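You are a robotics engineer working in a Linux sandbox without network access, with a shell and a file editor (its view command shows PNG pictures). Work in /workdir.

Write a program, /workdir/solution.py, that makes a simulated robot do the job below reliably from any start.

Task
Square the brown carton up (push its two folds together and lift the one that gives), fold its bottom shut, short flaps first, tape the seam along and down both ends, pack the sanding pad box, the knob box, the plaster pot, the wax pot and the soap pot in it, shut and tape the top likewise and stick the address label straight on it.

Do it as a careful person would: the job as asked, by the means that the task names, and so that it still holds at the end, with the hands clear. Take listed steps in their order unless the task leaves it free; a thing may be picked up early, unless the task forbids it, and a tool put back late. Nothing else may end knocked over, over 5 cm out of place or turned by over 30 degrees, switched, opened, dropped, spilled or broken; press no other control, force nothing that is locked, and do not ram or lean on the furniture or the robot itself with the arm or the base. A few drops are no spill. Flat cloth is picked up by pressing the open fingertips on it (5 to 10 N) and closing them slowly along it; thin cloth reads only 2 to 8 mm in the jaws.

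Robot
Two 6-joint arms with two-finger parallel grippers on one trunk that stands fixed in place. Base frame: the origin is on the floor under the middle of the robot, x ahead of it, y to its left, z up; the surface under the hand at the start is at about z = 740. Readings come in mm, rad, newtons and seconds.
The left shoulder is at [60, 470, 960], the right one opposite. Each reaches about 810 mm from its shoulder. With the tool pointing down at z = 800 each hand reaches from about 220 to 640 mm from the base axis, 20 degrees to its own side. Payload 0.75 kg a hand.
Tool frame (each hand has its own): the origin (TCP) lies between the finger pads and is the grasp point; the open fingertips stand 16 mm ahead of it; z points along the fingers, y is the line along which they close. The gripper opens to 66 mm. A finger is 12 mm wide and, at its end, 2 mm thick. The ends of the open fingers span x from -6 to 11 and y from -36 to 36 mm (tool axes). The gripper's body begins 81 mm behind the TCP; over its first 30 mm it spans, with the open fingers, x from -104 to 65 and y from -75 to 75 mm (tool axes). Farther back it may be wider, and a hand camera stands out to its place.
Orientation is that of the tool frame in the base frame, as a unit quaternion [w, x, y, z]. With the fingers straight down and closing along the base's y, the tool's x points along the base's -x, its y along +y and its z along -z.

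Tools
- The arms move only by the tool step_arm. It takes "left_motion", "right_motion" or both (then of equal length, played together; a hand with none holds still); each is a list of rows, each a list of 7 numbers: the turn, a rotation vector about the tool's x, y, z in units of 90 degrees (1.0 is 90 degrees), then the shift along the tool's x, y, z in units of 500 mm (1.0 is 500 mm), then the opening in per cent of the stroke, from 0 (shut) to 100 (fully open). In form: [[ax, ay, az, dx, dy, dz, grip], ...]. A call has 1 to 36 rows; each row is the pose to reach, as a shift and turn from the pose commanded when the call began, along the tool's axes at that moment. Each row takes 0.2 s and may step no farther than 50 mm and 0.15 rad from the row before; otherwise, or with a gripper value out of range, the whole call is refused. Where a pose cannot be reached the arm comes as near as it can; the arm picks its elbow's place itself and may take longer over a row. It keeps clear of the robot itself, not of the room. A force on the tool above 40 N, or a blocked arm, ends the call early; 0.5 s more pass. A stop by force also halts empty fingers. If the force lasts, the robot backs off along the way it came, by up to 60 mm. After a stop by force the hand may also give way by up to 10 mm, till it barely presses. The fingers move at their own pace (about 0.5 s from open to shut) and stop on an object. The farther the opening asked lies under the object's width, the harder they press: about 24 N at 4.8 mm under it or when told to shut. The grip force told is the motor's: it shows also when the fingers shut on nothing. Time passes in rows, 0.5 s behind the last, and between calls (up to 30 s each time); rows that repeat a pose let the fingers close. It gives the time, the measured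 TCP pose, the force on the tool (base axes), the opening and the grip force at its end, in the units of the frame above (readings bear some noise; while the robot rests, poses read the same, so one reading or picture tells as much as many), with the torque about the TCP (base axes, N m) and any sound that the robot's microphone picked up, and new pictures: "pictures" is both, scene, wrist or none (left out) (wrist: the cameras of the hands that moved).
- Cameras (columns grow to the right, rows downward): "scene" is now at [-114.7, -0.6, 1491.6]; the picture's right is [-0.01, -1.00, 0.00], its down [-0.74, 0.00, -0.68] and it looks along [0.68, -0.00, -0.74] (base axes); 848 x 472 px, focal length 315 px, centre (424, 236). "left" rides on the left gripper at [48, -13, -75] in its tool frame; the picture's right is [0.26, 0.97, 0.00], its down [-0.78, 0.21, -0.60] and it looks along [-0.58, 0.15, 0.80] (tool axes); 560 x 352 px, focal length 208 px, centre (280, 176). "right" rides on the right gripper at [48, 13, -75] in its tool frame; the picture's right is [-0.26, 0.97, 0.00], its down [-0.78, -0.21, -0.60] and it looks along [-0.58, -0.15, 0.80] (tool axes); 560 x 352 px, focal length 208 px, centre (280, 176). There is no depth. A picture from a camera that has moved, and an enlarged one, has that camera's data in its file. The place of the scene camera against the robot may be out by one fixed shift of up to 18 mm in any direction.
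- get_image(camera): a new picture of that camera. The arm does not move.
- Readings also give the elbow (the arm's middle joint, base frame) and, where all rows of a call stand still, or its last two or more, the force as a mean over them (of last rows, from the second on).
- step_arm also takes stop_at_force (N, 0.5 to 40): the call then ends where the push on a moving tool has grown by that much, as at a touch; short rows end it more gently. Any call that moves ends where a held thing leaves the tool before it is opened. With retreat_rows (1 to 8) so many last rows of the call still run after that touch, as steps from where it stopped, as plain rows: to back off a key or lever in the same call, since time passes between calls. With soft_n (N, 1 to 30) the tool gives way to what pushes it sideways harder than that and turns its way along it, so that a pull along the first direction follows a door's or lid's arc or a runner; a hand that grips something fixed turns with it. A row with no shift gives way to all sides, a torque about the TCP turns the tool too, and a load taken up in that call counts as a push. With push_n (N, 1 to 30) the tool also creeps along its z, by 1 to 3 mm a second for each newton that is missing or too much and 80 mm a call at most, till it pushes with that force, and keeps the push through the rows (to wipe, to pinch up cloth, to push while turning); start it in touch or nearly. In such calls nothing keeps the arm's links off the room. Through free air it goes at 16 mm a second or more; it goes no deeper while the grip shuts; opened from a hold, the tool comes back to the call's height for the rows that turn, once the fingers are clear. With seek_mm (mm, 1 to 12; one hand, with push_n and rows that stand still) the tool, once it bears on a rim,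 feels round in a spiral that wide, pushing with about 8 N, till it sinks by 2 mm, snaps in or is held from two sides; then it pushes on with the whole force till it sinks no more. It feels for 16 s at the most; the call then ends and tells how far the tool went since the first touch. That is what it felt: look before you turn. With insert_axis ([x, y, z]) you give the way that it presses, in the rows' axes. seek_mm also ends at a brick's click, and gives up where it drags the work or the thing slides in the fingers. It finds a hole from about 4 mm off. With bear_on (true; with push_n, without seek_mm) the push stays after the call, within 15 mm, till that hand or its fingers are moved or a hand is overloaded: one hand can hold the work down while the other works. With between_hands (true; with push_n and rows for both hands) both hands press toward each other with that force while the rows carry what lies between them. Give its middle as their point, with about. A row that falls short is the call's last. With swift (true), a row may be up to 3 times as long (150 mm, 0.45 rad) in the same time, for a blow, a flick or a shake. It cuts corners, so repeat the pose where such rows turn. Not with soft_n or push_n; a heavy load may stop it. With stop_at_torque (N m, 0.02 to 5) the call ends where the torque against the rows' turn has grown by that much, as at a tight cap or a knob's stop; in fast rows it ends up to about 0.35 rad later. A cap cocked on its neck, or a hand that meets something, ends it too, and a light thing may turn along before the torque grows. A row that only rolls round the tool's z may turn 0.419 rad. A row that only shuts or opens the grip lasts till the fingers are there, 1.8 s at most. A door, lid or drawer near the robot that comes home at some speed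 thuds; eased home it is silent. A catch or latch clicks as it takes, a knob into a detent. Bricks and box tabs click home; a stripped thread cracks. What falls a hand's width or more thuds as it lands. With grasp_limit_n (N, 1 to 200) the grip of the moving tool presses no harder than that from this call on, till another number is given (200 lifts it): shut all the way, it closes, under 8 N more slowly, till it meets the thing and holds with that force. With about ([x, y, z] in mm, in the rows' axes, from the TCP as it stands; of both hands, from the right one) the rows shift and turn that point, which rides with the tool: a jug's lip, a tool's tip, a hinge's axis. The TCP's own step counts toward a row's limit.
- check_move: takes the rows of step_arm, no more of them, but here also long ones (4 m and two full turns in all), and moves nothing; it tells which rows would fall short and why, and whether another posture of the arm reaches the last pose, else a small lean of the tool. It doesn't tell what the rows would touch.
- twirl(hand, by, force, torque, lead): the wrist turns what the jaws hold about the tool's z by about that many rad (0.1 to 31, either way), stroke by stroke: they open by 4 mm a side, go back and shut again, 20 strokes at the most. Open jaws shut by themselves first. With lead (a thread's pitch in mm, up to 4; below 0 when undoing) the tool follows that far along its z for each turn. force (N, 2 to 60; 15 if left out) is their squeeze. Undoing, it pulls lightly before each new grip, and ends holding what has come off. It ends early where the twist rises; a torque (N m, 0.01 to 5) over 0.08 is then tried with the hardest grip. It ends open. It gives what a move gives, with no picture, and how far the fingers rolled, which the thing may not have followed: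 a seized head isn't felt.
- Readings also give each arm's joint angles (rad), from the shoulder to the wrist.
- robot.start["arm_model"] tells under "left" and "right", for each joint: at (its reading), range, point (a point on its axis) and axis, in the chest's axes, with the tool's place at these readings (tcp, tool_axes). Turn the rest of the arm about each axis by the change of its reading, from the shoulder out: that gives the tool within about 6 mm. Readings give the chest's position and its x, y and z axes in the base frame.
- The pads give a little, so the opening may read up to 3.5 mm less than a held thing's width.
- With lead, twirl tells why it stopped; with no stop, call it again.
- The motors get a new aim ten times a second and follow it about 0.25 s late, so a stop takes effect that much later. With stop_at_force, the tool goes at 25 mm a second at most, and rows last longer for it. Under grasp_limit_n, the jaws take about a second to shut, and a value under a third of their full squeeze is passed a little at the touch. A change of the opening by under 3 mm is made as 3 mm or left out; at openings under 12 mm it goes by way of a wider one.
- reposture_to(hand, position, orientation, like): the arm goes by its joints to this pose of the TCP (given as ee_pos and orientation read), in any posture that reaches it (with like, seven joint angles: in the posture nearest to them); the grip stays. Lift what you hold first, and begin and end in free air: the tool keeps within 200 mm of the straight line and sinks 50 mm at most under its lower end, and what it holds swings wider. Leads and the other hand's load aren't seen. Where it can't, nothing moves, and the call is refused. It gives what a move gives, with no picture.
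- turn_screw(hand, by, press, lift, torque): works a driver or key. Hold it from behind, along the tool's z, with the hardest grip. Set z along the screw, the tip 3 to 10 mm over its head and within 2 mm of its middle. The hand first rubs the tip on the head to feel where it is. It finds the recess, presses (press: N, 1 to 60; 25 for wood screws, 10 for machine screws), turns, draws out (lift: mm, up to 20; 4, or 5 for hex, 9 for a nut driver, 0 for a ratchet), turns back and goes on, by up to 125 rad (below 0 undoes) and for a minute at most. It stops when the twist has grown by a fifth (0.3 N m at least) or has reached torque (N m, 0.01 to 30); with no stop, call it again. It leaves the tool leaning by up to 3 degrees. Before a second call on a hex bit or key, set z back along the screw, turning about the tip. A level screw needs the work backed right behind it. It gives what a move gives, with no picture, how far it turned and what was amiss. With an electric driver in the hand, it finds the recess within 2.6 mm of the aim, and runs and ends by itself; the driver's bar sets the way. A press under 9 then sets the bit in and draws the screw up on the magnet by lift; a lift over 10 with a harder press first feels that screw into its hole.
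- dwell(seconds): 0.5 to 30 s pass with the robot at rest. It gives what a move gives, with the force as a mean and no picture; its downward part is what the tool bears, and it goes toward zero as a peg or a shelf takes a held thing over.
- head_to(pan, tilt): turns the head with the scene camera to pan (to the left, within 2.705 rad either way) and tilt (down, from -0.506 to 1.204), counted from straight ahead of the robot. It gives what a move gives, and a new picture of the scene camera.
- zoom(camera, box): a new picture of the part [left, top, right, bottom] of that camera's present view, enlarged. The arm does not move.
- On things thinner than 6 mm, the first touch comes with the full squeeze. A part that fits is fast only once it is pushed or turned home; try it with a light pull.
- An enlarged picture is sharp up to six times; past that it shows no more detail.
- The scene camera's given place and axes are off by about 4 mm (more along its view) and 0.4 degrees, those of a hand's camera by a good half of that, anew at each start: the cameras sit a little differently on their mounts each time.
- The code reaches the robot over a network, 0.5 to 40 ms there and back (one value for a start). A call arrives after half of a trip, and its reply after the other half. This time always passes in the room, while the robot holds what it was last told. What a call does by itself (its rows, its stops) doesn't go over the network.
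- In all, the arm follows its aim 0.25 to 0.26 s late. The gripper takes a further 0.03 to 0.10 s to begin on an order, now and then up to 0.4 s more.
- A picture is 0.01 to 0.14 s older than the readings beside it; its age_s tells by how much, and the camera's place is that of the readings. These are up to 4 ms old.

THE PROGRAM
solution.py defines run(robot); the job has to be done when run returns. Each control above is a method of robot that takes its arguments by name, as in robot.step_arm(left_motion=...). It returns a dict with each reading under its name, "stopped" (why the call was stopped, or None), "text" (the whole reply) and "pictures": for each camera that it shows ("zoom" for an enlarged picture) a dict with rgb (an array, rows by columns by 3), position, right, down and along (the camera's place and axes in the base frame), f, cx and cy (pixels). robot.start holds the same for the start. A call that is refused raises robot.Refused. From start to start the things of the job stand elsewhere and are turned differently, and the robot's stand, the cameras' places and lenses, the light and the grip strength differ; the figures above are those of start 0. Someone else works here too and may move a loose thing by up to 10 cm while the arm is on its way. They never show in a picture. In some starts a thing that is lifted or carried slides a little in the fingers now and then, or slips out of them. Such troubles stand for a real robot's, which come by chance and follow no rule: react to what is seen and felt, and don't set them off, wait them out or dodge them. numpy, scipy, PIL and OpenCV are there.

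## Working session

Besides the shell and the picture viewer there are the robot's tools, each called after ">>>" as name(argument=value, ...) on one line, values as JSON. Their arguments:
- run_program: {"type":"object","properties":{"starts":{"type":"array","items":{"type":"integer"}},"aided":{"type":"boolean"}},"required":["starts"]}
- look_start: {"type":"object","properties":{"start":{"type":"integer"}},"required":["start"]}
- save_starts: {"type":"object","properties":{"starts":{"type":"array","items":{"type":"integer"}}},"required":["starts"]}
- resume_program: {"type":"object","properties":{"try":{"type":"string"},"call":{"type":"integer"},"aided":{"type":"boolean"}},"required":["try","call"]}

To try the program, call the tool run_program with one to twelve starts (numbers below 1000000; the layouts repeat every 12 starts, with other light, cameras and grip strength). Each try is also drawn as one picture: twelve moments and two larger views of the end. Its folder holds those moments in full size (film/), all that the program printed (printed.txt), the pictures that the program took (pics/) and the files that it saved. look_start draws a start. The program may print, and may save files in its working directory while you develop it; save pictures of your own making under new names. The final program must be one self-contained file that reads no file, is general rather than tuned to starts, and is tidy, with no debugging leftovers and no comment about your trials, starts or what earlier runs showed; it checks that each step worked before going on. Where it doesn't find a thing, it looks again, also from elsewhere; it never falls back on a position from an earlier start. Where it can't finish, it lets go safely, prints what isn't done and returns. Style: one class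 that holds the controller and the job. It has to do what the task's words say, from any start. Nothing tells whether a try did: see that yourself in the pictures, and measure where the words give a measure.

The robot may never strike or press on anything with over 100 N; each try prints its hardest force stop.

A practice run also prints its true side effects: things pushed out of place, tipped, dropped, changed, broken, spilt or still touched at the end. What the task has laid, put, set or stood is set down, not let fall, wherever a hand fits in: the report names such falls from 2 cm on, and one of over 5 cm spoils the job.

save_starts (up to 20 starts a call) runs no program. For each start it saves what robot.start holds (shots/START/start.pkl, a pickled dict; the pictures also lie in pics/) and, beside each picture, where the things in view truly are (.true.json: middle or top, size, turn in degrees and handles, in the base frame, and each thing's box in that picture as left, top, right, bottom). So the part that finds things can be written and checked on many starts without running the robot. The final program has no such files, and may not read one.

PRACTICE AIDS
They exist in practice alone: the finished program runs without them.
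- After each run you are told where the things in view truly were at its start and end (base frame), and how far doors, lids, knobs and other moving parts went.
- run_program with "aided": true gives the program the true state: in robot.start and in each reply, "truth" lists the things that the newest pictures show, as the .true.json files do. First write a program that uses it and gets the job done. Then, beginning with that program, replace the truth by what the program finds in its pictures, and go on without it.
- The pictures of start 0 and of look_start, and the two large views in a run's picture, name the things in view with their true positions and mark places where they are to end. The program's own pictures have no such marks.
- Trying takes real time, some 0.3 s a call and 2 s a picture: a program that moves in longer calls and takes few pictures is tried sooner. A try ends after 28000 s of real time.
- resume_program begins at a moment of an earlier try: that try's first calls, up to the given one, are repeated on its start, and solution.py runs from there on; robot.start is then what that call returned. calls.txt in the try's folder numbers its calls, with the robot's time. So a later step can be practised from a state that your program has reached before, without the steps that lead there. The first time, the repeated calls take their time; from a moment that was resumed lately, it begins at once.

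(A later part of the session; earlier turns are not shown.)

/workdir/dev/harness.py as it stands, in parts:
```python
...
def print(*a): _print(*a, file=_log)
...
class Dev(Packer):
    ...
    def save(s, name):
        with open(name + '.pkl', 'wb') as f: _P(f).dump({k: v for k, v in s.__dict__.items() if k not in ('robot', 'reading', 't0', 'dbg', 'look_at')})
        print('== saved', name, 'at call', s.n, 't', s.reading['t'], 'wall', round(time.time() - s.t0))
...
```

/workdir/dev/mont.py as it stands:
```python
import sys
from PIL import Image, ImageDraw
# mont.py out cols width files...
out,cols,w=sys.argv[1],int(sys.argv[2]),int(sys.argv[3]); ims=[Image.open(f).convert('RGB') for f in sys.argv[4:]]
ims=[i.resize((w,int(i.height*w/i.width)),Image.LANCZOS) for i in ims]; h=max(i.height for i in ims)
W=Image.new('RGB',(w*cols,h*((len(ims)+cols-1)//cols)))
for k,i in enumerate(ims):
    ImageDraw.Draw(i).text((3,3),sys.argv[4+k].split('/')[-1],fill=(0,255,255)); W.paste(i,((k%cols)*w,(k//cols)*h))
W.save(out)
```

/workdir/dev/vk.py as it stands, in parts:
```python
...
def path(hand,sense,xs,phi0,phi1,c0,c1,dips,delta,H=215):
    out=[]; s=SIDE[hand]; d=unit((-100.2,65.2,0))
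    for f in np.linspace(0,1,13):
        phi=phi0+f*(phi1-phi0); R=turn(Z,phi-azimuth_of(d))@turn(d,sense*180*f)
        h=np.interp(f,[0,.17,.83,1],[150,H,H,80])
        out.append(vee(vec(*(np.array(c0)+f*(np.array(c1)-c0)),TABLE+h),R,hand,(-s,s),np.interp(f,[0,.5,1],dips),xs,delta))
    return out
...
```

View /workdir/runs/078_start107/film.png

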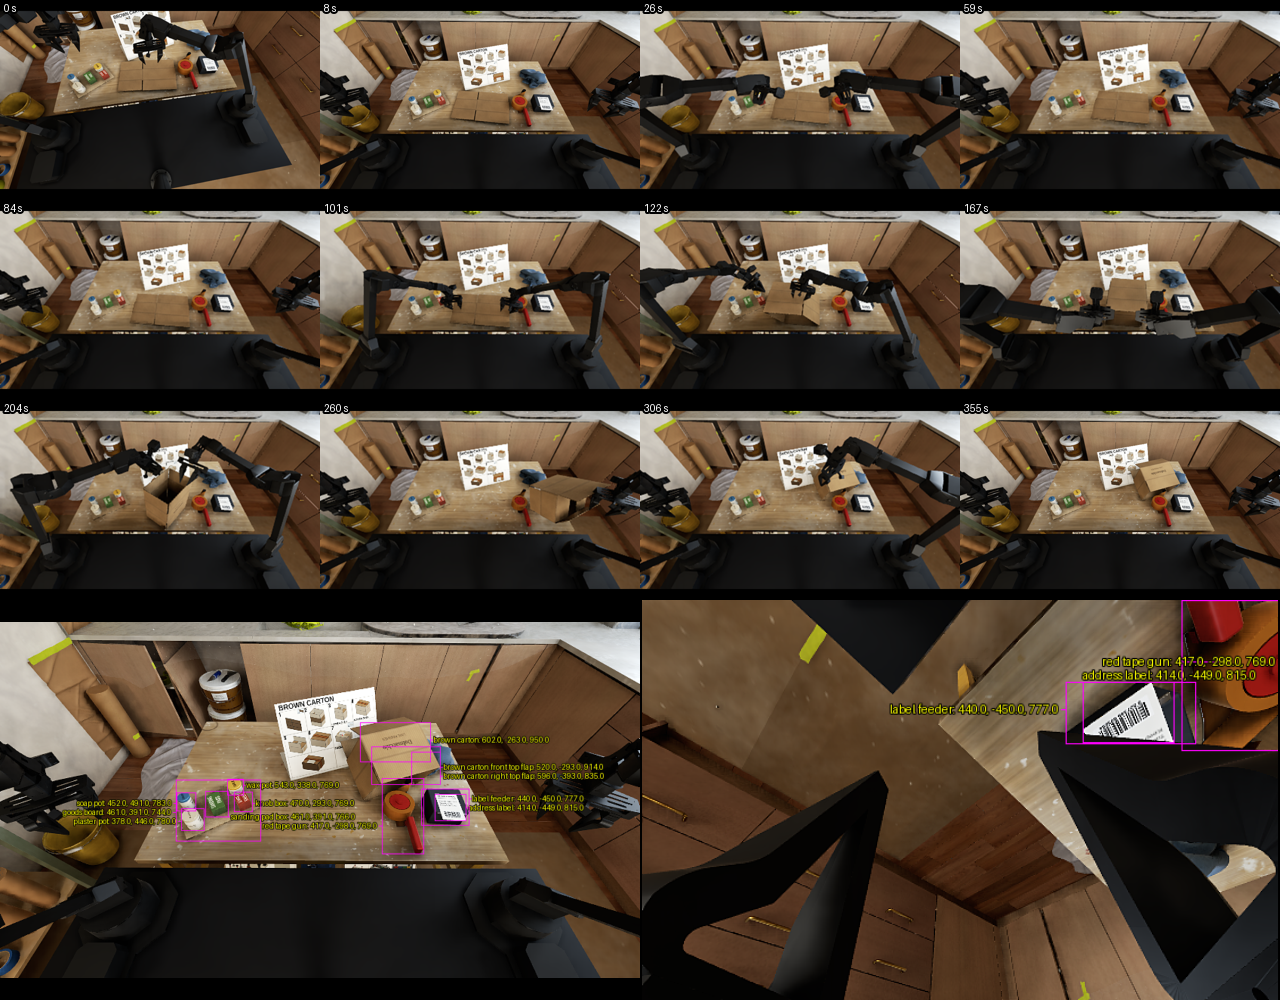

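View /workdir/runs/078_start105/film.png

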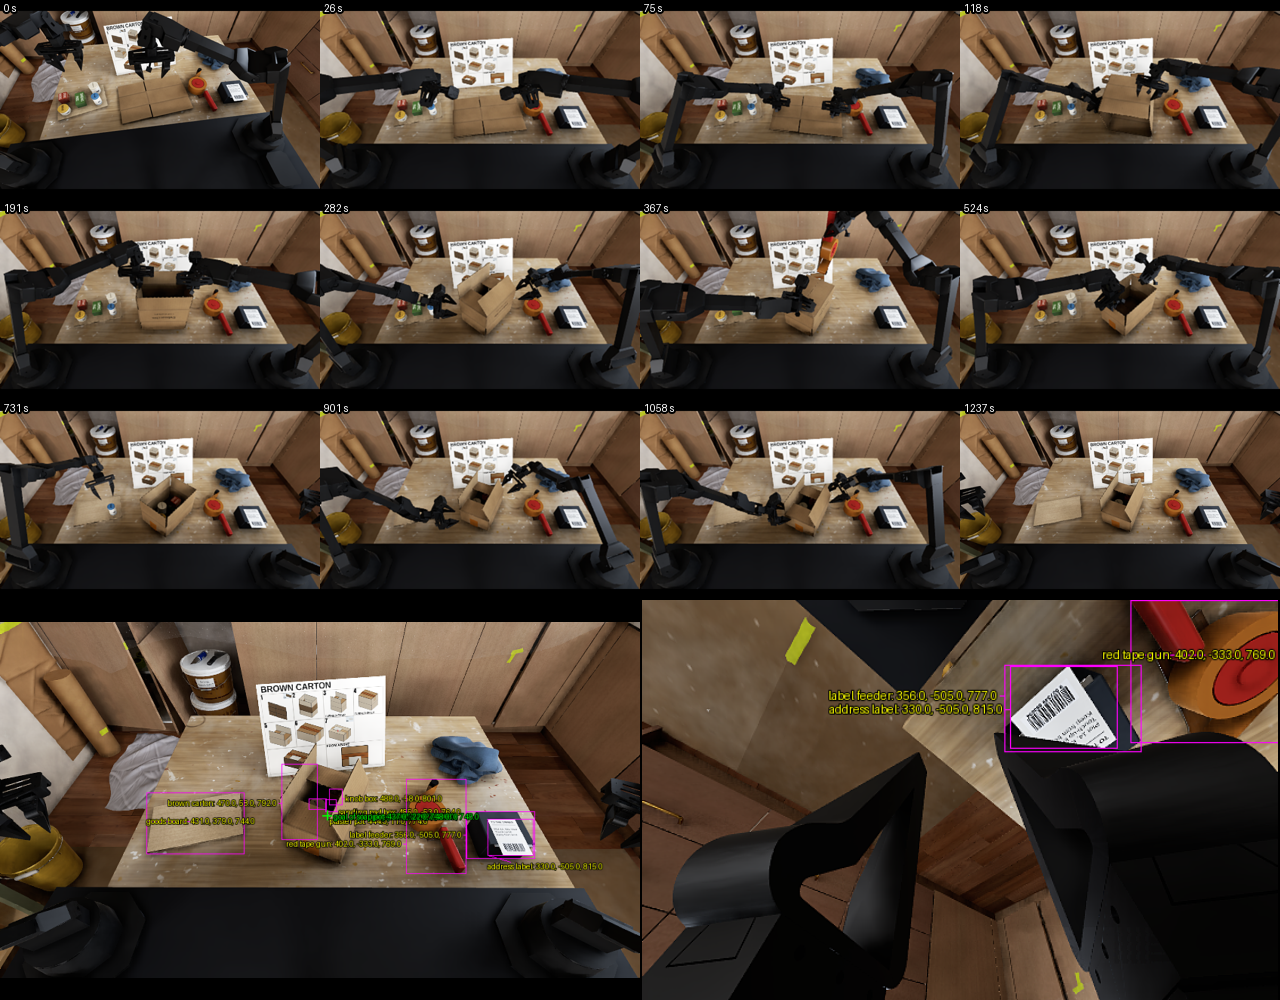

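```bash
cd /workdir && cat runs/078_start103/printed.txt runs/078_start108/printed.txt; for s in 100 101 102 103 104 105 106 107 108 109 110 111; do d=runs/078_start$s; echo $s $(stat -c %y $d/solution.py | cut -c12-19) $(stat -c %y $d/pics | cut -c12-19) $(stat -c %y $d | cut -c12-19) $(ls $d/pics | wc -l); done; ls runs/078_start107/pics | tail -30; nproc; uptime; ls -la --time-style=full-iso runs/078_start103/.link | tail -5; ls runs/078_start103/.link | wc -l
```

```text
Trying to lay the label on the carton: the controller broke the call off; the robot may have moved.
Trying to press the label on: the controller broke the call off; the robot may have moved.
Trying to shut and tape the top: the long flaps are not shut.
Trying to lay the label on the carton: the controller broke the call off; the robot may have moved.
Trying to press the label on: the controller broke the call off; the robot may have moved.
100 23:44:24 00:22:35 00:23:28 240
101 23:45:15 00:22:29 00:23:25 242
102 23:44:24 00:22:59 00:23:57 242
103 23:44:25 01:08:25 23:44:25 238
104 23:46:07 00:34:05 00:34:54 290
105 23:45:16 00:22:04 00:23:30 242
106 23:46:02 00:23:39 00:24:28 244
107 23:44:24 23:55:48 23:56:27 94
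108 23:45:18 01:11:03 23:45:18 250
109 23:46:02 00:24:31 00:25:24 256
110 23:46:10 00:30:07 00:30:59 258
111 23:45:16 00:28:20 00:29:08 266
103_zoom.json
103_zoom.png
107_zoom.json
107_zoom.png
126_zoom.json
126_zoom.png
127_zoom.json
127_zoom.png
130_zoom.json
130_zoom.png
154_zoom.json
154_zoom.png
157_right.json
157_right.png
165_zoom.json
165_zoom.png
169_right.json
169_right.png
176_zoom.json
176_zoom.png
180_right.json
180_right.png
187_zoom.json
187_zoom.png
191_right.json
191_right.png
198_zoom.json
198_zoom.png
202_right.json
202_right.png
2
 01:50:07 up 20:02,  0 users,  load average: 0.10, 0.04, 0.01
-rw-r--r-- 1 agent agent   324 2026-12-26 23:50:26.069352271 +0000 call97
-rw-r--r-- 1 agent agent  4498 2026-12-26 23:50:28.013847775 +0000 call98
-rw-r--r-- 1 agent agent  1498 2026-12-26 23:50:39.686299510 +0000 call99
-rw-r--r-- 1 agent agent     6 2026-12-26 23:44:25.888458860 +0000 pid
-rw-r--r-- 1 agent agent     0 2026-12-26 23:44:26.136743753 +0000 up
1156
```

```bash
cd /workdir && ls runs/078_start105/pics | grep png | tail -32 | tr '\n' ' '; python dev/mont.py tmp/m.png 2 800 runs/078_start105/film/09*.png runs/078_start105/film/10*.png runs/078_start107/film/08*.png runs/078_start107/film/09*.png
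```

```text
418_zoom.png 427_zoom.png 438_zoom.png 439_zoom.png 440_zoom.png 448_left.png 449_zoom.png 460_zoom.png 471_zoom.png 474_zoom.png 495_zoom.png 496_zoom.png 497_zoom.png 498_zoom.png 510_zoom.png 515_zoom.png 522_zoom.png 534_zoom.png 540_zoom.png 548_zoom.png 560_zoom.png 571_zoom.png 577_zoom.png 584_zoom.png 597_zoom.png 608_zoom.png 613_zoom.png 621_zoom.png 631_zoom.png 643_zoom.png 655_zoom.png 660_zoom.png 
```

View /workdir/tmp/m.png

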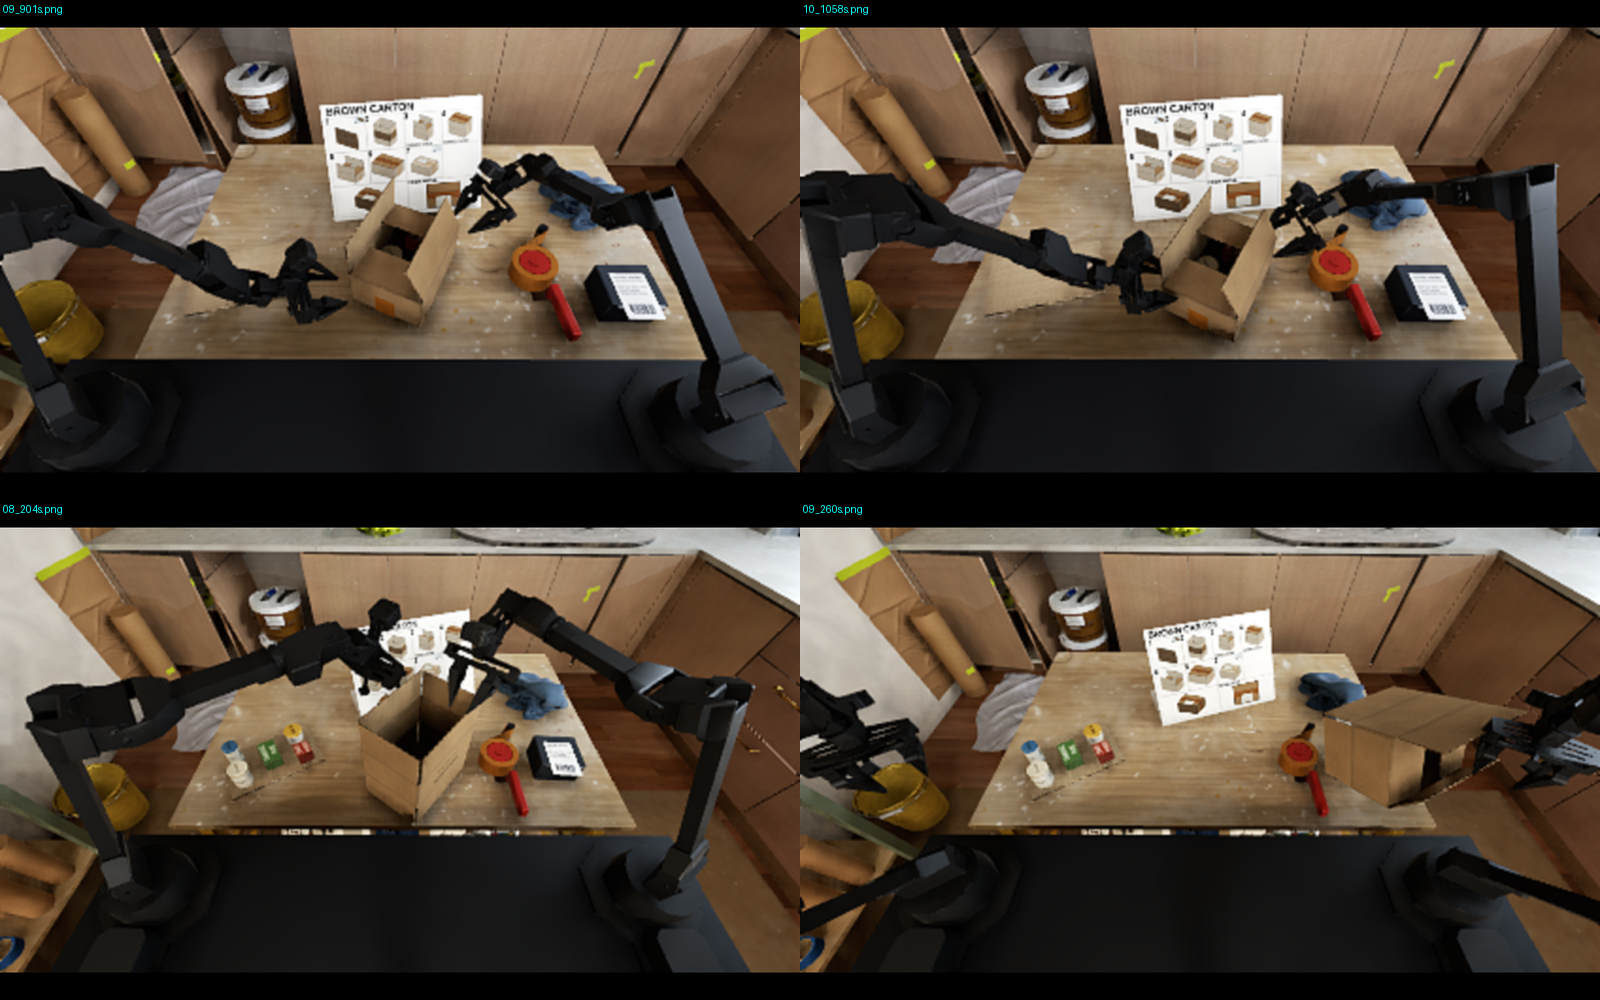

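```bash
cd /workdir && p=runs/078_start105/pics; python dev/mont.py tmp/m.png 3 600 $p/471_zoom.png $p/474_zoom.png $p/495_zoom.png $p/496_zoom.png $p/498_zoom.png $p/515_zoom.png $p/522_zoom.png $p/540_zoom.png $p/660_zoom.png; for s in 078_start103 078_start108 077_start52 078_start100; do echo $s; ls -l --time-style=+%T runs/$s/pics/*.png | tail -9 | awk '{print $6,$7}' | sed 's/runs.*pics.//' | tr '\n' ';'; echo; done
```

```text
078_start103
00:00:00 578_zoom.png;00:00:00 579_zoom.png;00:00:00 587_zoom.png;00:00:00 590_zoom.png;00:00:00 598_zoom.png;00:00:00 603_zoom.png;00:00:00 605_zoom.png;00:00:00 621_zoom.png;00:00:00 622_zoom.png;
078_start108
00:00:00 598_zoom.png;00:00:00 599_zoom.png;00:00:00 608_zoom.png;00:00:00 612_zoom.png;00:00:00 617_zoom.png;00:00:00 622_zoom.png;00:00:00 624_zoom.png;00:00:00 641_zoom.png;00:00:00 642_zoom.png;
077_start52
00:00:00 692_zoom.png;00:00:00 695_right.png;00:00:00 698_zoom.png;00:00:00 699_zoom.png;00:00:00 707_zoom.png;00:00:00 710_zoom.png;00:00:00 716_zoom.png;00:00:00 719_zoom.png;00:00:00 721_zoom.png;
078_start100
00:00:00 573_zoom.png;00:00:00 580_zoom.png;00:00:00 585_zoom.png;00:00:00 589_zoom.png;00:00:00 604_zoom.png;00:00:00 605_zoom.png;00:00:00 611_zoom.png;00:00:00 619_zoom.png;00:00:00 620_zoom.png;
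```

View /workdir/tmp/m.png

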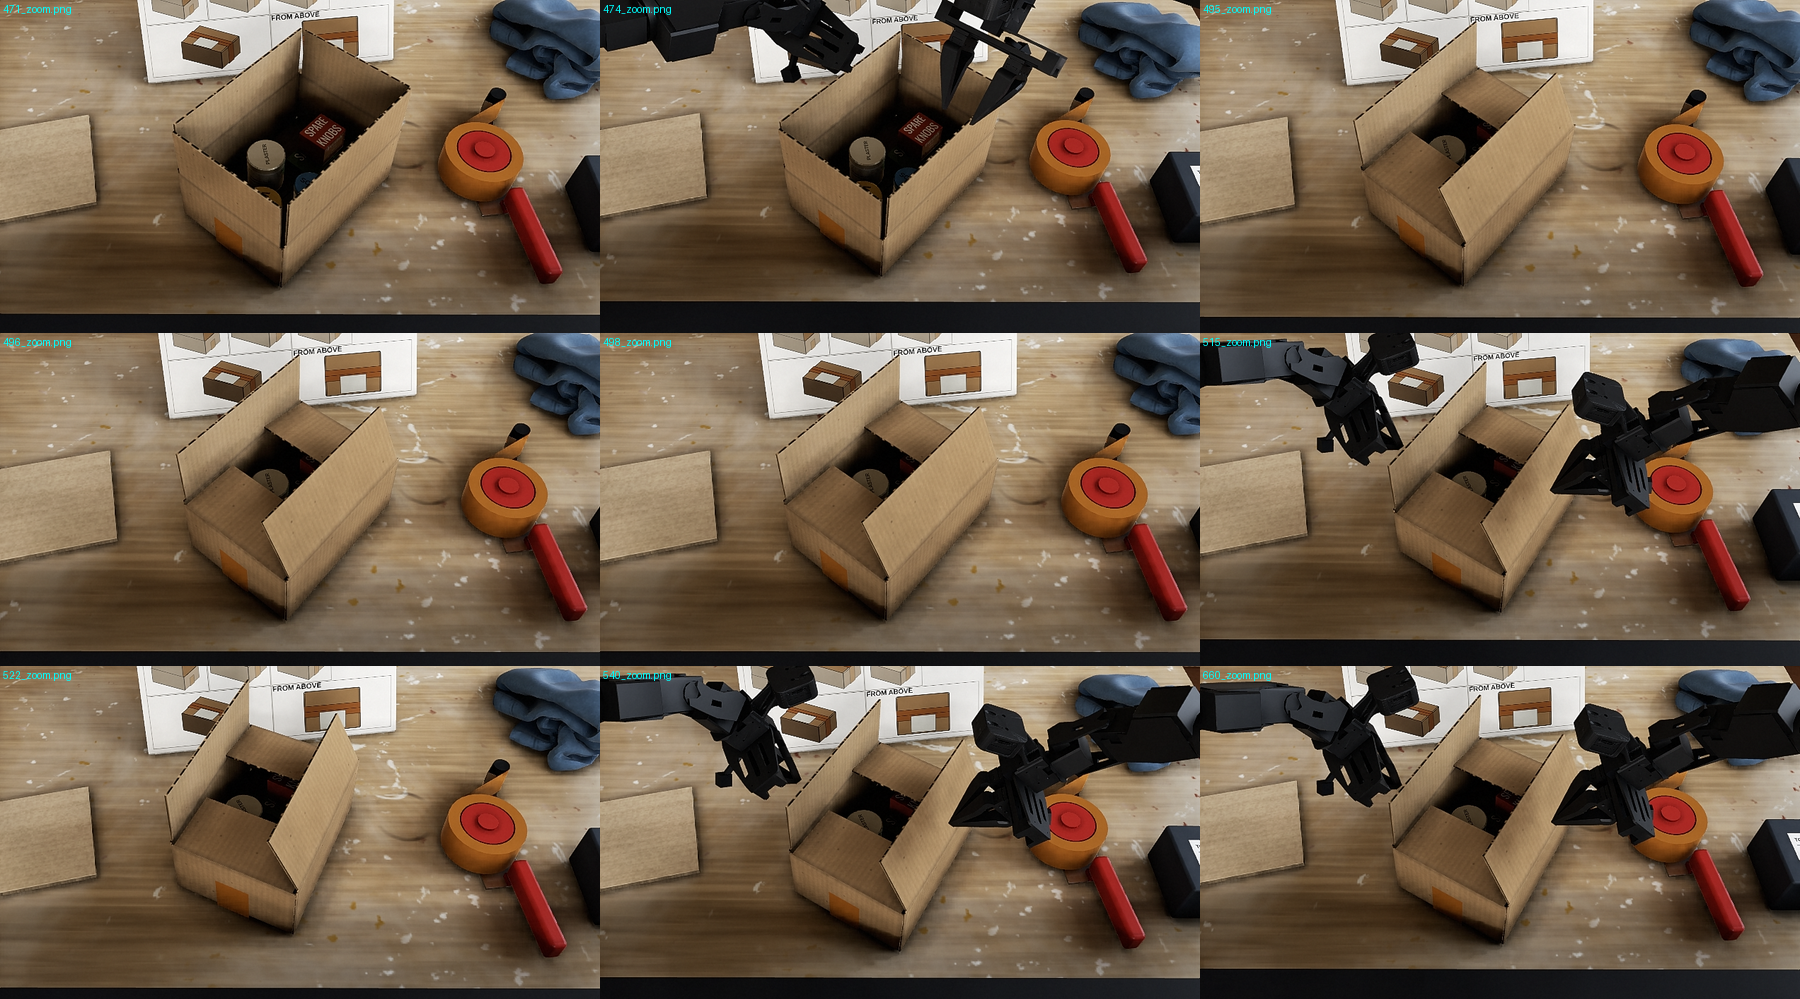

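```bash
cd /workdir && sed -n '/def see_label_on_feeder/,/def press_label/p' src/70_pack.py | head -150; grep -n "def " src/70_pack.py
```

```text
5:    def carry(start, end):
10:    def plan_packing(self, good, standing, carton):
38:    def set_back(self, path):
48:    def lower_into_carton(self, over, low):
58:    def pack(self, good):
97:    def label_hold(label, shift, grip, back=0.0, dip=12, tilt=0):
103:    def take_label(self):
110:        def put_back():
132:    def press_on(label, along, across, up=0.0, force=0.0):
137:    def dabs(self, label, points):
142:    def lay_label(self):
149:        def hold(up, grip=0.0, back=0.0, dip=10, tilt=0):
179:    def see_label_on_carton(self):
183:    def press_label(self):
200:    def withdraw(self):
220:    def attempt(self, name, step, *arguments):
231:    def work(self):
```

```bash
cd /workdir && sed -n 95,182p src/70_pack.py; python dev/mont.py tmp/m.png 3 600 runs/078_start103/pics/{598,603,605,621,622}_zoom.png runs/078_start108/pics/{622,624,641,642}_zoom.png; tail -22 runs/078_start100/calls.txt | tr '\n' ';'; sed -n '520,548p' runs/078_start100/calls.txt | tr '\n' ';'
```

```text
    @staticmethod
    def label_hold(label, shift, grip, back=0.0, dip=12, tilt=0):
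        """The right hand on the corner of a label's free end, coming in from the side."""
        along = heading(75, dip)
        return tip_at(label.p + label.R @ (vec(-47, -22, 0) + shift - back * along),
                      label.R @ turn(Y, -tilt) @ frame(along, y=Z), grip)

    def take_label(self):
        """Pinch the end of the label that stands out from the feeder, and draw it off."""
        label = self.see_label(Way(vec(420, -470, TABLE + 75), np.eye(3)), 200)
        path = [self.label_hold(label, up * Z, 50.0, back) for up, back in ((110, 60), (0, 45), (0, 0))]
        off = [self.label_hold(label, shift, 0.0)
               for shift in ((0, 0, 0), (-8, 0, 5), (-20, 0, 20), (-28, 0, 50), (-30, 0, 100), (0, 0, 170))]

        def put_back():
            self.swing_to(right=OUTSTRETCHED)
            self.enter(right=off[::-1])
            self.move(right=off[::-1], step=6)
            self.move(right=path[::-1], step=10)
            self.unload('right')

        self.enter(right=path, grip=50.0)
        self.move(right=path[1])
        self.settle('right')
        self.move(right=path[2], step=10)
        self.settle('right')
        if not self.find_label(self.look_at(label.p, (200, 200, 0)), label, 5):
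            raise Trouble('the label is no longer where it was seen')
        self.move(right=off[0])
        self.load('right', put_back)
        self.move(right=off[1:], step=6)
        if self.find_label(self.look_at(label.p, (200, 200, 0)), label, 5):
            self.unload('right')
            raise Trouble('the label is still on its feeder')

    @staticmethod
    def press_on(label, along, across, up=0.0, force=0.0):
        """The shut left fingers on a point of the label."""
        R = label.R @ frame(heading(-25, 55), y=-heading(-25))
        return tip_at(label.p + label.R @ vec(along, across, up), R, 0.0, -force * Z)

    def dabs(self, label, points):
        """A way that presses on these points of the label, one after the other."""
        return [self.press_on(label, *point, up, force)
                for point in points for up, force in ((9, 0), (0, 0), (0, 4), (0, 4), (9, 0))]

    def lay_label(self):
        """Hold the label over the near long flap, along the seam, and stick its head end down."""
        if self.labelled:
            return
        carton = self.put_in_place(UPRIGHT, SHUT)
        aim = place = Way(carton.p + carton.R @ LABEL_PLACE, carton.R)

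        def hold(up, grip=0.0, back=0.0, dip=10, tilt=0):
            return self.label_hold(aim, (1, 7, up), grip, back, dip, tilt)

        self.take_label()
        self.swing_to(right=OUTSTRETCHED)
        self.enter(right=[hold(120, dip=4, tilt=10), hold(8)])
        self.move(right=hold(40, dip=4, tilt=10))
        self.settle('right')
        self.check_carton_unmoved()
        for _ in range(3):
            self.move(right=[hold(18, dip=6, tilt=6), hold(8)], step=4)
            self.settle('right')
            seen = self.see_label(place, 30, LABEL_HEAD, None)
            askew = place.R @ seen.R.T
            if np.linalg.norm(seen.p - place.p) < 8 and abs(azimuth_of(askew[:, 0])) < 2:
                break
            aim = Way(place.p + askew @ (aim.p - seen.p), askew @ aim.R)
        self.enter(left=[self.press_on(place, 0, 22, 110), self.press_on(place, 48, 22)], grip=0.0)
        self.move(left=self.press_on(place, 0, 22, 12))
        self.settle('left')
        self.unload('right')
        self.labelled = True
        self.move(left=self.dabs(place, ((0, 22), (24, 22), (44, 22), (44, 0), (24, 0), (5, 5)))[:-1], step=10)
        self.move(right=hold(13, 20.0), ramp=True, step=2)
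        self.move(right=hold(13, 20.0, 28, 14), step=5)
        self.move(left=[self.press_on(place, 5, 5, 9), self.press_on(place, 5, 60, 110)], step=20)
        self.park('left')
        self.move(right=hold(120, 20.0, 28, 20))
        self.park('right')

    def see_label_on_carton(self):
        carton = self.put_in_place(UPRIGHT, SHUT)
        return self.see_label(Way(carton.p + carton.R @ LABEL_PLACE, carton.R), 30)

547 1044.8 s step_arm;548 1046.7 s step_arm;549 1052.6 s step_arm;550 1054.1 s step_arm;551 1061.8 s step_arm;552 1064.9 s step_arm;553 1065.0 s zoom;554 1065.3 s zoom;555 1071.9 s step_arm;556 1073.3 s step_arm;557 1074.0 s step_arm;558 1074.7 s step_arm;559 1075.5 s step_arm;560 1075.5 s zoom;561 1083.6 s step_arm;562 1091.3 s step_arm;563 1099.1 s step_arm;564 1106.0 s step_arm;565 1107.5 s step_arm;566 1114.1 s step_arm;567 1114.1 s zoom;568 1114.5 s zoom;520 990.7 s zoom;521 991.6 s step_arm;522 999.0 s step_arm;523 999.0 s zoom;524 1004.7 s step_arm;525 1011.6 s step_arm;526 1012.9 s step_arm;527 1013.7 s step_arm;528 1014.4 s step_arm;529 1015.2 s step_arm;530 1015.2 s zoom;531 1017.9 s step_arm;532 1018.6 s step_arm;533 1019.4 s step_arm;534 1020.1 s step_arm;535 1020.1 s zoom;536 1022.3 s step_arm;537 1023.1 s step_arm;538 1023.8 s step_arm;539 1023.8 s zoom;540 1030.3 s step_arm;541 1031.8 s step_arm;542 1032.5 s step_arm;543 1033.2 s step_arm;544 1034.2 s step_arm;545 1041.9 s step_arm;546 1043.0 s step_arm;547 1044.8 s step_arm;548 1046.7 s step_arm;
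```

View /workdir/tmp/m.png

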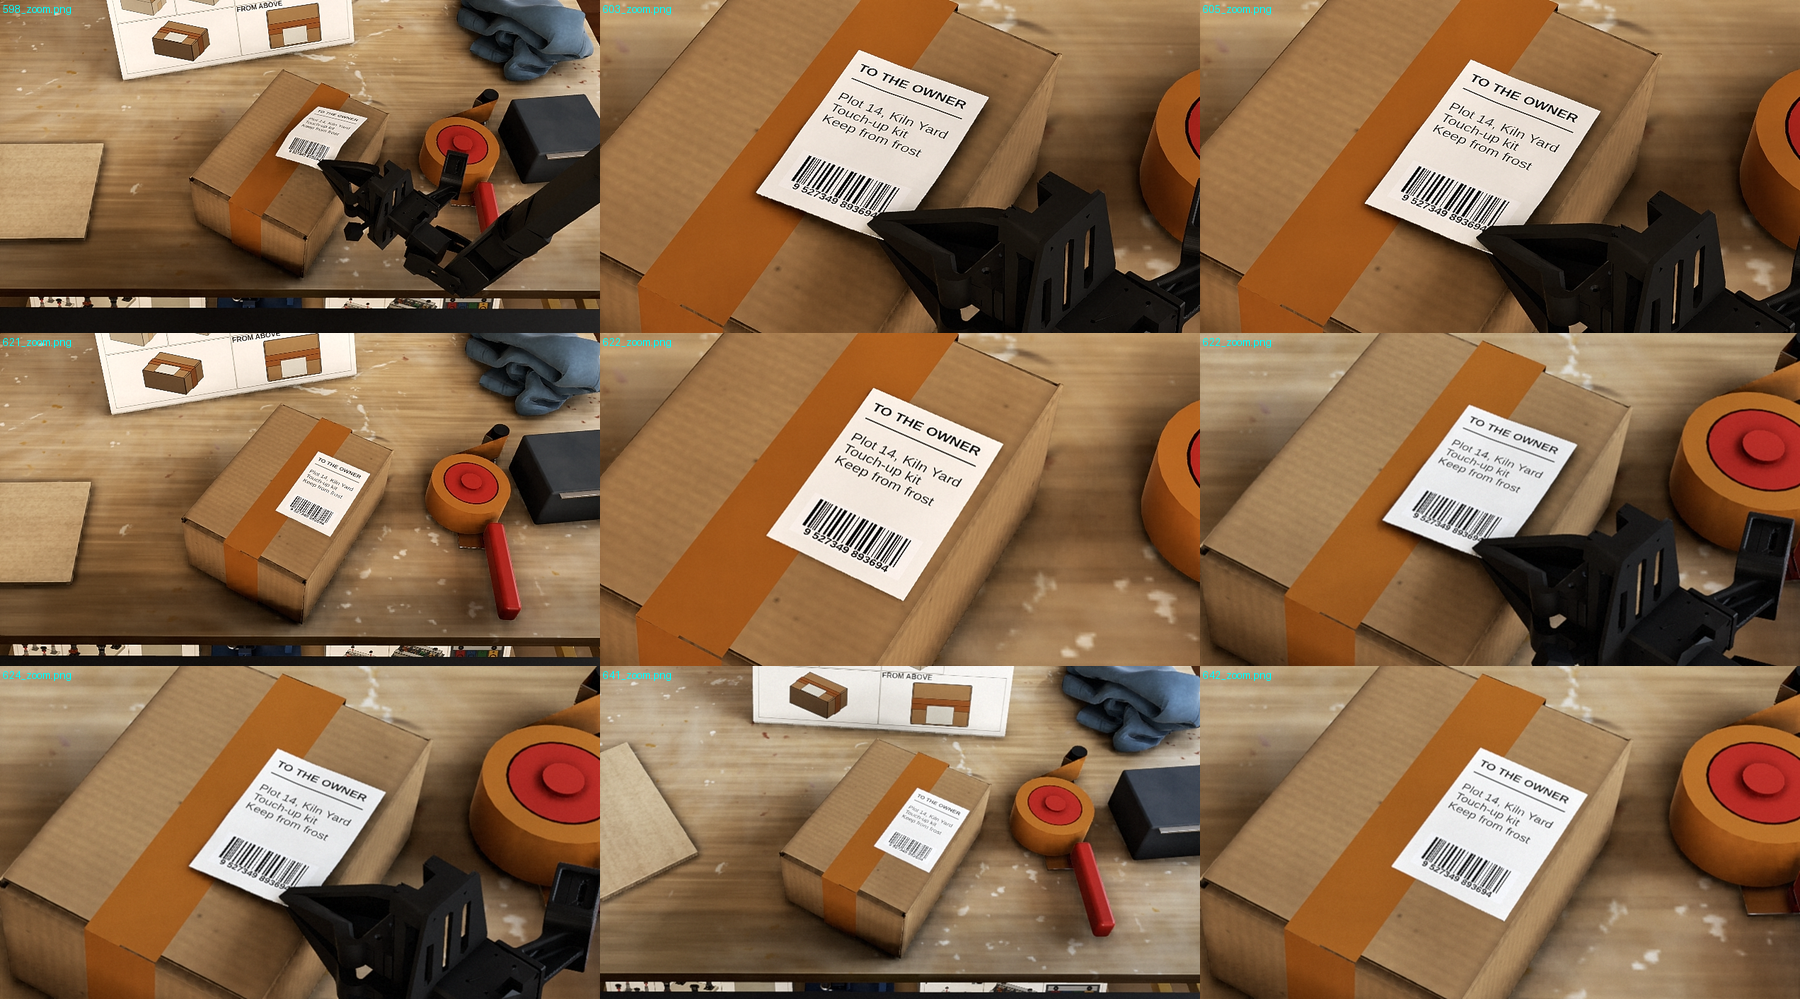

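```bash
cd /workdir && python - <<'E'
from PIL import Image
a=Image.open('runs/078_start105/pics/522_zoom.png'); b=Image.open('runs/078_start105/pics/495_zoom.png'); c=Image.open('runs/078_start105/pics/471_zoom.png')
print(a.size)
W=Image.new('RGB',(1800,760))
for i,(im,box) in enumerate(((c,(230,20,600,420)),(b,(200,20,570,420)),(a,(200,10,570,410)))):
    W.paste(im.crop(box).resize((600,650),Image.LANCZOS),(600*i,0))
W.crop((0,0,1800,650)).save('tmp/m2.png')
E
```

```text
(848, 472)
```

View /workdir/tmp/m2.png

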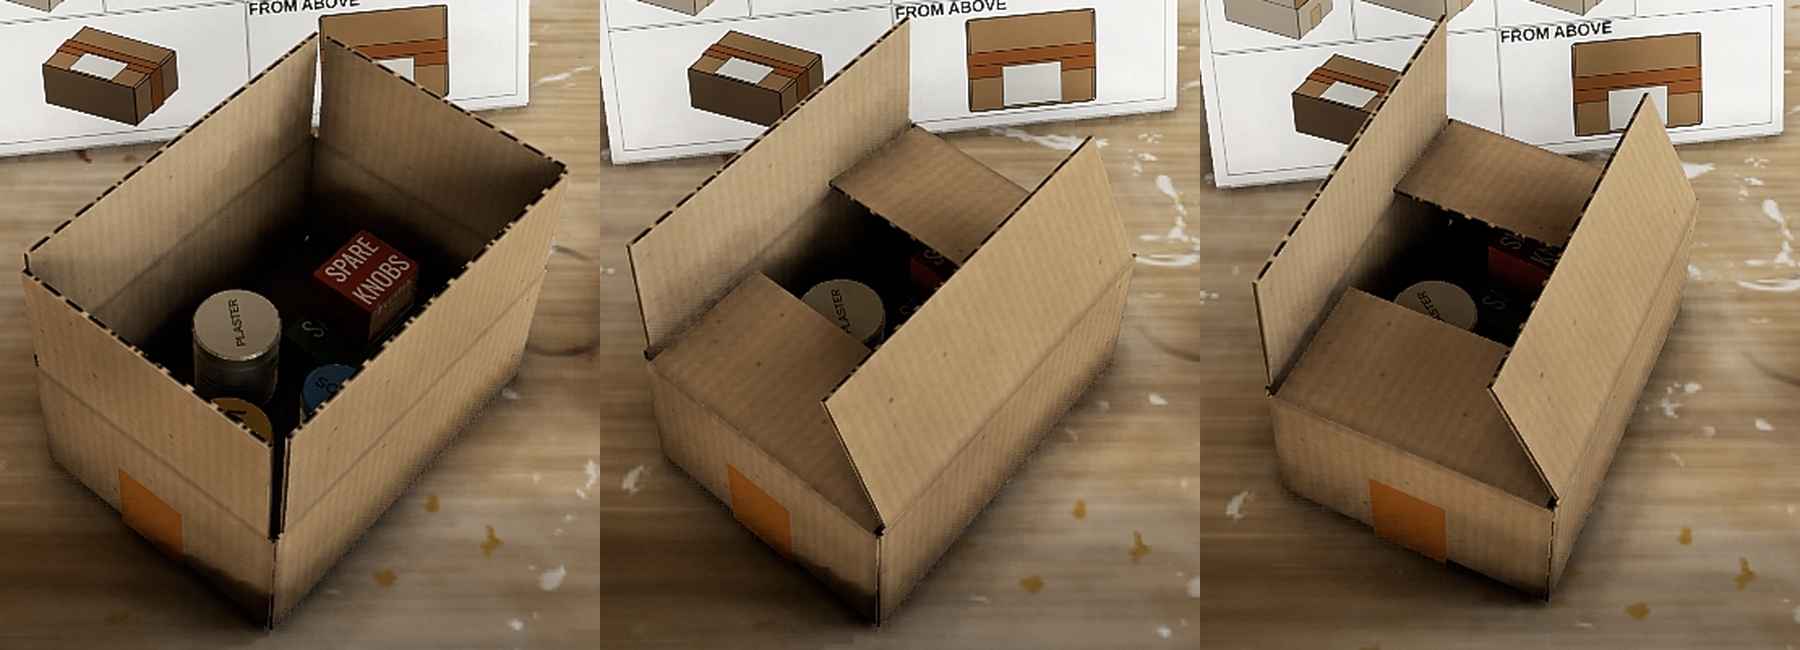

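```bash
cd /workdir && for s in 078_start103 078_start108 077_start52; do echo $s; python - $s <<'E'
import os,sys,re
d=f'/workdir/runs/{sys.argv[1]}/.link'
if not os.path.isdir(d): print('no dir'); raise SystemExit
t={int(f[4:]):os.path.getmtime(d+'/'+f) for f in os.listdir(d) if re.fullmatch(r'call\d+',f)}
k=sorted(t); print(' '.join(f'{a}:{t[b]-t[a]:.0f}' for a,b in zip(k[-62:],k[-61:])))
E
done; cat src/20_control.py | sed -n 1,175p
```

```text
078_start103
516:7 517:2 518:3 519:3 520:3 521:11 522:2 523:2 524:7 525:2 526:1 527:7 528:1 529:2 530:4 531:2 532:1 533:1 534:1 535:2 536:1 537:1 538:1 539:11 540:1 541:11 542:12 543:2 544:1 545:1 546:1 547:2 548:4 549:1 550:1 551:2 552:1 553:5 554:1 555:12 556:2 557:1 558:1 559:1 560:15 561:4 562:4 563:197 564:573 565:131 566:565 567:578 568:151 569:559 570:16 571:66 572:592 573:112 574:191 575:249 576:599
078_start108
533:2 534:6 535:1 536:2 537:1 538:2 539:6 540:1 541:1 542:6 543:1 544:1 545:6 546:2 547:2 548:4 549:2 550:1 551:1 552:1 553:2 554:1 555:1 556:1 557:2 558:13 559:2 560:7 561:9 562:2 563:1 564:2 565:5 566:2 567:2 568:2 569:1 570:5 571:1 572:15 573:3 574:2 575:2 576:2 577:22 578:3 579:5 580:224 581:552 582:137 583:580 584:575 585:166 586:586 587:19 588:69 589:596 590:111 591:187 592:208 593:583
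077_start52
616:6 617:2 618:16 619:2 620:6 621:2 622:3 623:2 624:4 625:2 626:10 627:6 628:2 629:8 630:3 631:2 632:3 633:7 634:3 635:1 636:3 637:10 638:2 639:3 640:7 641:2 642:1 643:7 644:3 645:3 646:5 647:2 648:1 649:1 650:1 651:3 652:1 653:1 654:2 655:17 656:2 657:11 658:14 659:3 660:2 661:1 662:2 663:5 664:2 665:2 666:6 667:2 668:18 669:4 670:2 671:2 672:2 673:19 674:3 675:5 676:336
class Packer:
    """The controller of both arms, the robot's sight and the job."""

    def __init__(self, robot):
        self.robot = robot
        self.reading = robot.start
        self.scene_error = np.zeros(6)
        self.carton = None        # where the carton was last seen or put
        self.looks = None         # its shape when it was last seen
        self.gun = None           # where the gun belongs, while it is away from there
        self.held = GUN_IN_HAND   # how it hangs in the fingers
        self.strips = 0           # how many strips of tape lie on the upper seam
        self.rips = 0             # how often the tape has been heard to come off its roll
        self.packed = set()       # the goods that stand in the carton
        self.labelled = False     # whether the label sticks to the carton
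        self.arms = {}
        for hand in HANDS:
            self.arms[hand] = SimpleNamespace(offset=np.zeros(6), mount=np.zeros(6), grip=100.0)
            self.unload(hand)
            self.adopt_pose(hand)

    # ---------------------------------------------------------------- arm control

    def call(self, control, **arguments):
        reply = getattr(self.robot, control)(**arguments)
        if 'left_ee_pos' in reply:
            self.reading = reply
            self.rips += len(re.findall(r'\brip\b', reply['text']))
        return reply

    def read_pose(self, hand):
        w, x, y, z = self.reading[hand + '_orientation']
        return vec(*self.reading[hand + '_ee_pos']), Rotation.from_quat([x, y, z, w]).as_matrix()

    def read_joints(self, hand):
        return np.delete(vec(*self.reading[hand + '_joint angles']), 2)

    def joints(self, hand):
        """The true joint angles."""
        return self.read_joints(hand) + self.arms[hand].offset

    def pose(self, hand):
        """The true pose of the tool."""
        p, R = self.read_pose(hand)
        (p0, R0), (p1, R1) = forward(hand, self.read_joints(hand)), forward(hand, self.joints(hand))
        return p + p1 - p0, R1 @ R0.T @ R

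    def point(self, hand, point=FINGERTIP):
        p, R = self.pose(hand)
        return p + R @ point

    def width(self, hand):
        return self.reading[hand + '_grip_width']

    def load(self, hand, set_down):
        """Note that the hand holds something, and how it gets rid of it."""
        self.arms[hand].set_down, self.arms[hand].held_width = set_down, self.width(hand)

    def unload(self, hand):
        arm = self.arms[hand]
        arm.set_down, arm.held_width, arm.weight, arm.contact = None, 0.0, 0.0, np.zeros(3)

    def holds(self, hand):
        return self.arms[hand].set_down and self.width(hand) > self.arms[hand].held_width - 12

    def adopt_pose(self, hand, stopped=True):
        """Go on from the measured pose; after a stop the robot, too, takes it as the commanded one."""
        arm = self.arms[hand]
        if stopped:
            arm.command = self.read_pose(hand)
        arm.way = Way(*self.pose(hand), arm.grip, np.zeros(3))
        arm.q = inverse(hand, arm.way.p, arm.way.R)
        arm.trend, arm.bias = np.zeros((2, 6))

    def command_for(self, hand, way):
        """The command that brings the soft, rubbing joints to a way point with its force."""
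        arm = self.arms[hand]
        way = lean_into_reach(hand, way, arm.contact)
        q = inverse(hand, way.p, way.R)
        arm.trend = np.clip(arm.trend + (q - arm.q) / 0.002, -1, 1)
        arm.q, arm.way, arm.grip = q, way, way.grip
        q = q - arm.offset + arm.bias + DEAD_BAND * arm.trend
        if way.push.any() or arm.weight:
            q = q + jacobian(hand, arm.q, arm.contact).T @ (way.push + arm.weight * Z) / STIFFNESS
        (p0, R0), (p, R) = arm.command, forward(hand, q)
        spin = rotvec(R0.T @ R)
        share = 1 / max(1, np.linalg.norm(p - p0) / 49, np.linalg.norm(spin) / 0.148)   # what one row may step
        arm.command = p0 + share * (p - p0), R0 @ from_rotvec(share * spin)
        return arm.command

    def rows_through(self, paths, step, swing, ramp):
        """Way points for the hands, cut into rows that run together."""
        rows = {hand: [self.arms[hand].way] for hand in paths}
        for i in range(max(map(len, paths.values()))):
            legs, count = {}, 1
            for hand, path in paths.items():
                old = rows[hand][-1]
                new = Way(*(o if n is None else n for o, n in zip(old, path[min(i, len(path) - 1)])))
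                legs[hand] = old, new, rotvec(old.R.T @ new.R)
                need = (np.linalg.norm(new.p - old.p) / step, np.degrees(np.linalg.norm(legs[hand][2])) / swing,
                        np.linalg.norm(new.push - old.push) / 6)
                count = max(count, int(np.ceil(max(need) - 1e-6)))
            for hand, (old, new, spin) in legs.items():
                for f in np.arange(1, count + 1) / count:
                    rows[hand].append(Way(old.p + f * (new.p - old.p), old.R @ from_rotvec(f * spin),
                                          old.grip + f * (new.grip - old.grip) if ramp else new.grip,
                                          old.push + f * (new.push - old.push)))
        return {hand: path[1:] for hand, path in rows.items()}

    def motion(self, hand, ways):
        """Way points as the rows of step_arm."""
        p0, R0 = self.arms[hand].command
        commands = [(*self.command_for(hand, way), way.grip) for way in ways]
        return [np.r_[rotvec(R0.T @ R) / (np.pi / 2), (p - p0) @ R0 / 500, grip].tolist() for p, R, grip in commands]

    def play(self, rows, options):
        """One call of step_arm; where it cannot be made, the arms keep their old aims."""
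        before = {hand: dict(vars(self.arms[hand])) for hand in rows}
        try:
            motions = {hand + '_motion': self.motion(hand, ways[:36]) for hand, ways in rows.items()}
            return self.call('step_arm', **motions, **options)
        except (Trouble, self.robot.Refused):
            for hand, state in before.items():
                vars(self.arms[hand]).update(state)
            raise

    def move(self, left=None, right=None, step=30.0, swing=6.5, ramp=False, **options):
        """Move through way points in straight lines."""
        paths = {hand: [path] if isinstance(path, Way) else path
                 for hand, path in zip(HANDS, (left, right)) if path is not None}
        rows = self.rows_through(paths, step, swing, ramp)
        while count := min(map(len, rows.values())):
            reply, done = self.play(rows, options), 36
            lost = re.search(r'row (\d+) \((\w+) hand\): the held thing left', reply['stopped'] or '')
            if lost and self.arms[lost[2]].grip > 0:   # only a flap has left the open fingers
                rows = {hand: rows.get(hand, count * [arm.way]) for hand, arm in self.arms.items()}
                done = max(int(lost[1]) - 2, 0)
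                for hand, arm in self.arms.items():
                    arm.command = self.read_pose(hand)
            elif reply['stopped'] or 'out of reach' in reply['text']:
                if lost:
                    self.unload(lost[2])
                for hand in HANDS if reply['stopped'] else rows:
                    self.adopt_pose(hand)
                raise Stopped(reply['stopped'] or 'an arm fell short')
            rows = {hand: ways[done:] for hand, ways in rows.items()}

    def shift(self, left=None, right=None, **options):
        ways = {hand: Way(self.arms[hand].way.p + by) for hand, by in zip(HANDS, (left, right)) if by is not None}
        self.move(**ways, **options)

    def settle(self, *hands, within=1.5):
        """Close the loop on the measured joints until the hands stand where they are wanted."""
        for _ in range(3):
            ways = {}
            for hand in hands:
                arm, (p, R) = self.arms[hand], self.pose(hand)
                if np.linalg.norm(p - arm.way.p) < within and np.linalg.norm(rotvec(R.T @ arm.way.R)) < 0.02:
                    continue
                if np.linalg.norm(p - arm.way.p) > 20:
                    raise Trouble(f'something is in the way of the {hand} hand')
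                error = np.clip(arm.q - inverse(hand, p, R), -0.03, 0.03)
                large = np.abs(error) > vec(1.2, 1.2, 1.5, 8, 3, 8) / 1000
                reverses = large & (np.sign(error) * arm.trend < 0.9)
                arm.bias = np.clip(arm.bias + large * np.where(reverses, 0.6, 0.9) * error, -0.04, 0.04)
                arm.trend = np.where(reverses, 0.8 * np.sign(error), arm.trend)
                ways[hand] = arm.way
            if not ways:
                return
            self.move(**ways)

    def swing_to(self, left=None, right=None, grip=None):
        """Move the joints straight to these angles."""
        goals = {hand: q for hand, q in zip(HANDS, (left, right)) if q is not None}
        count = 1
```

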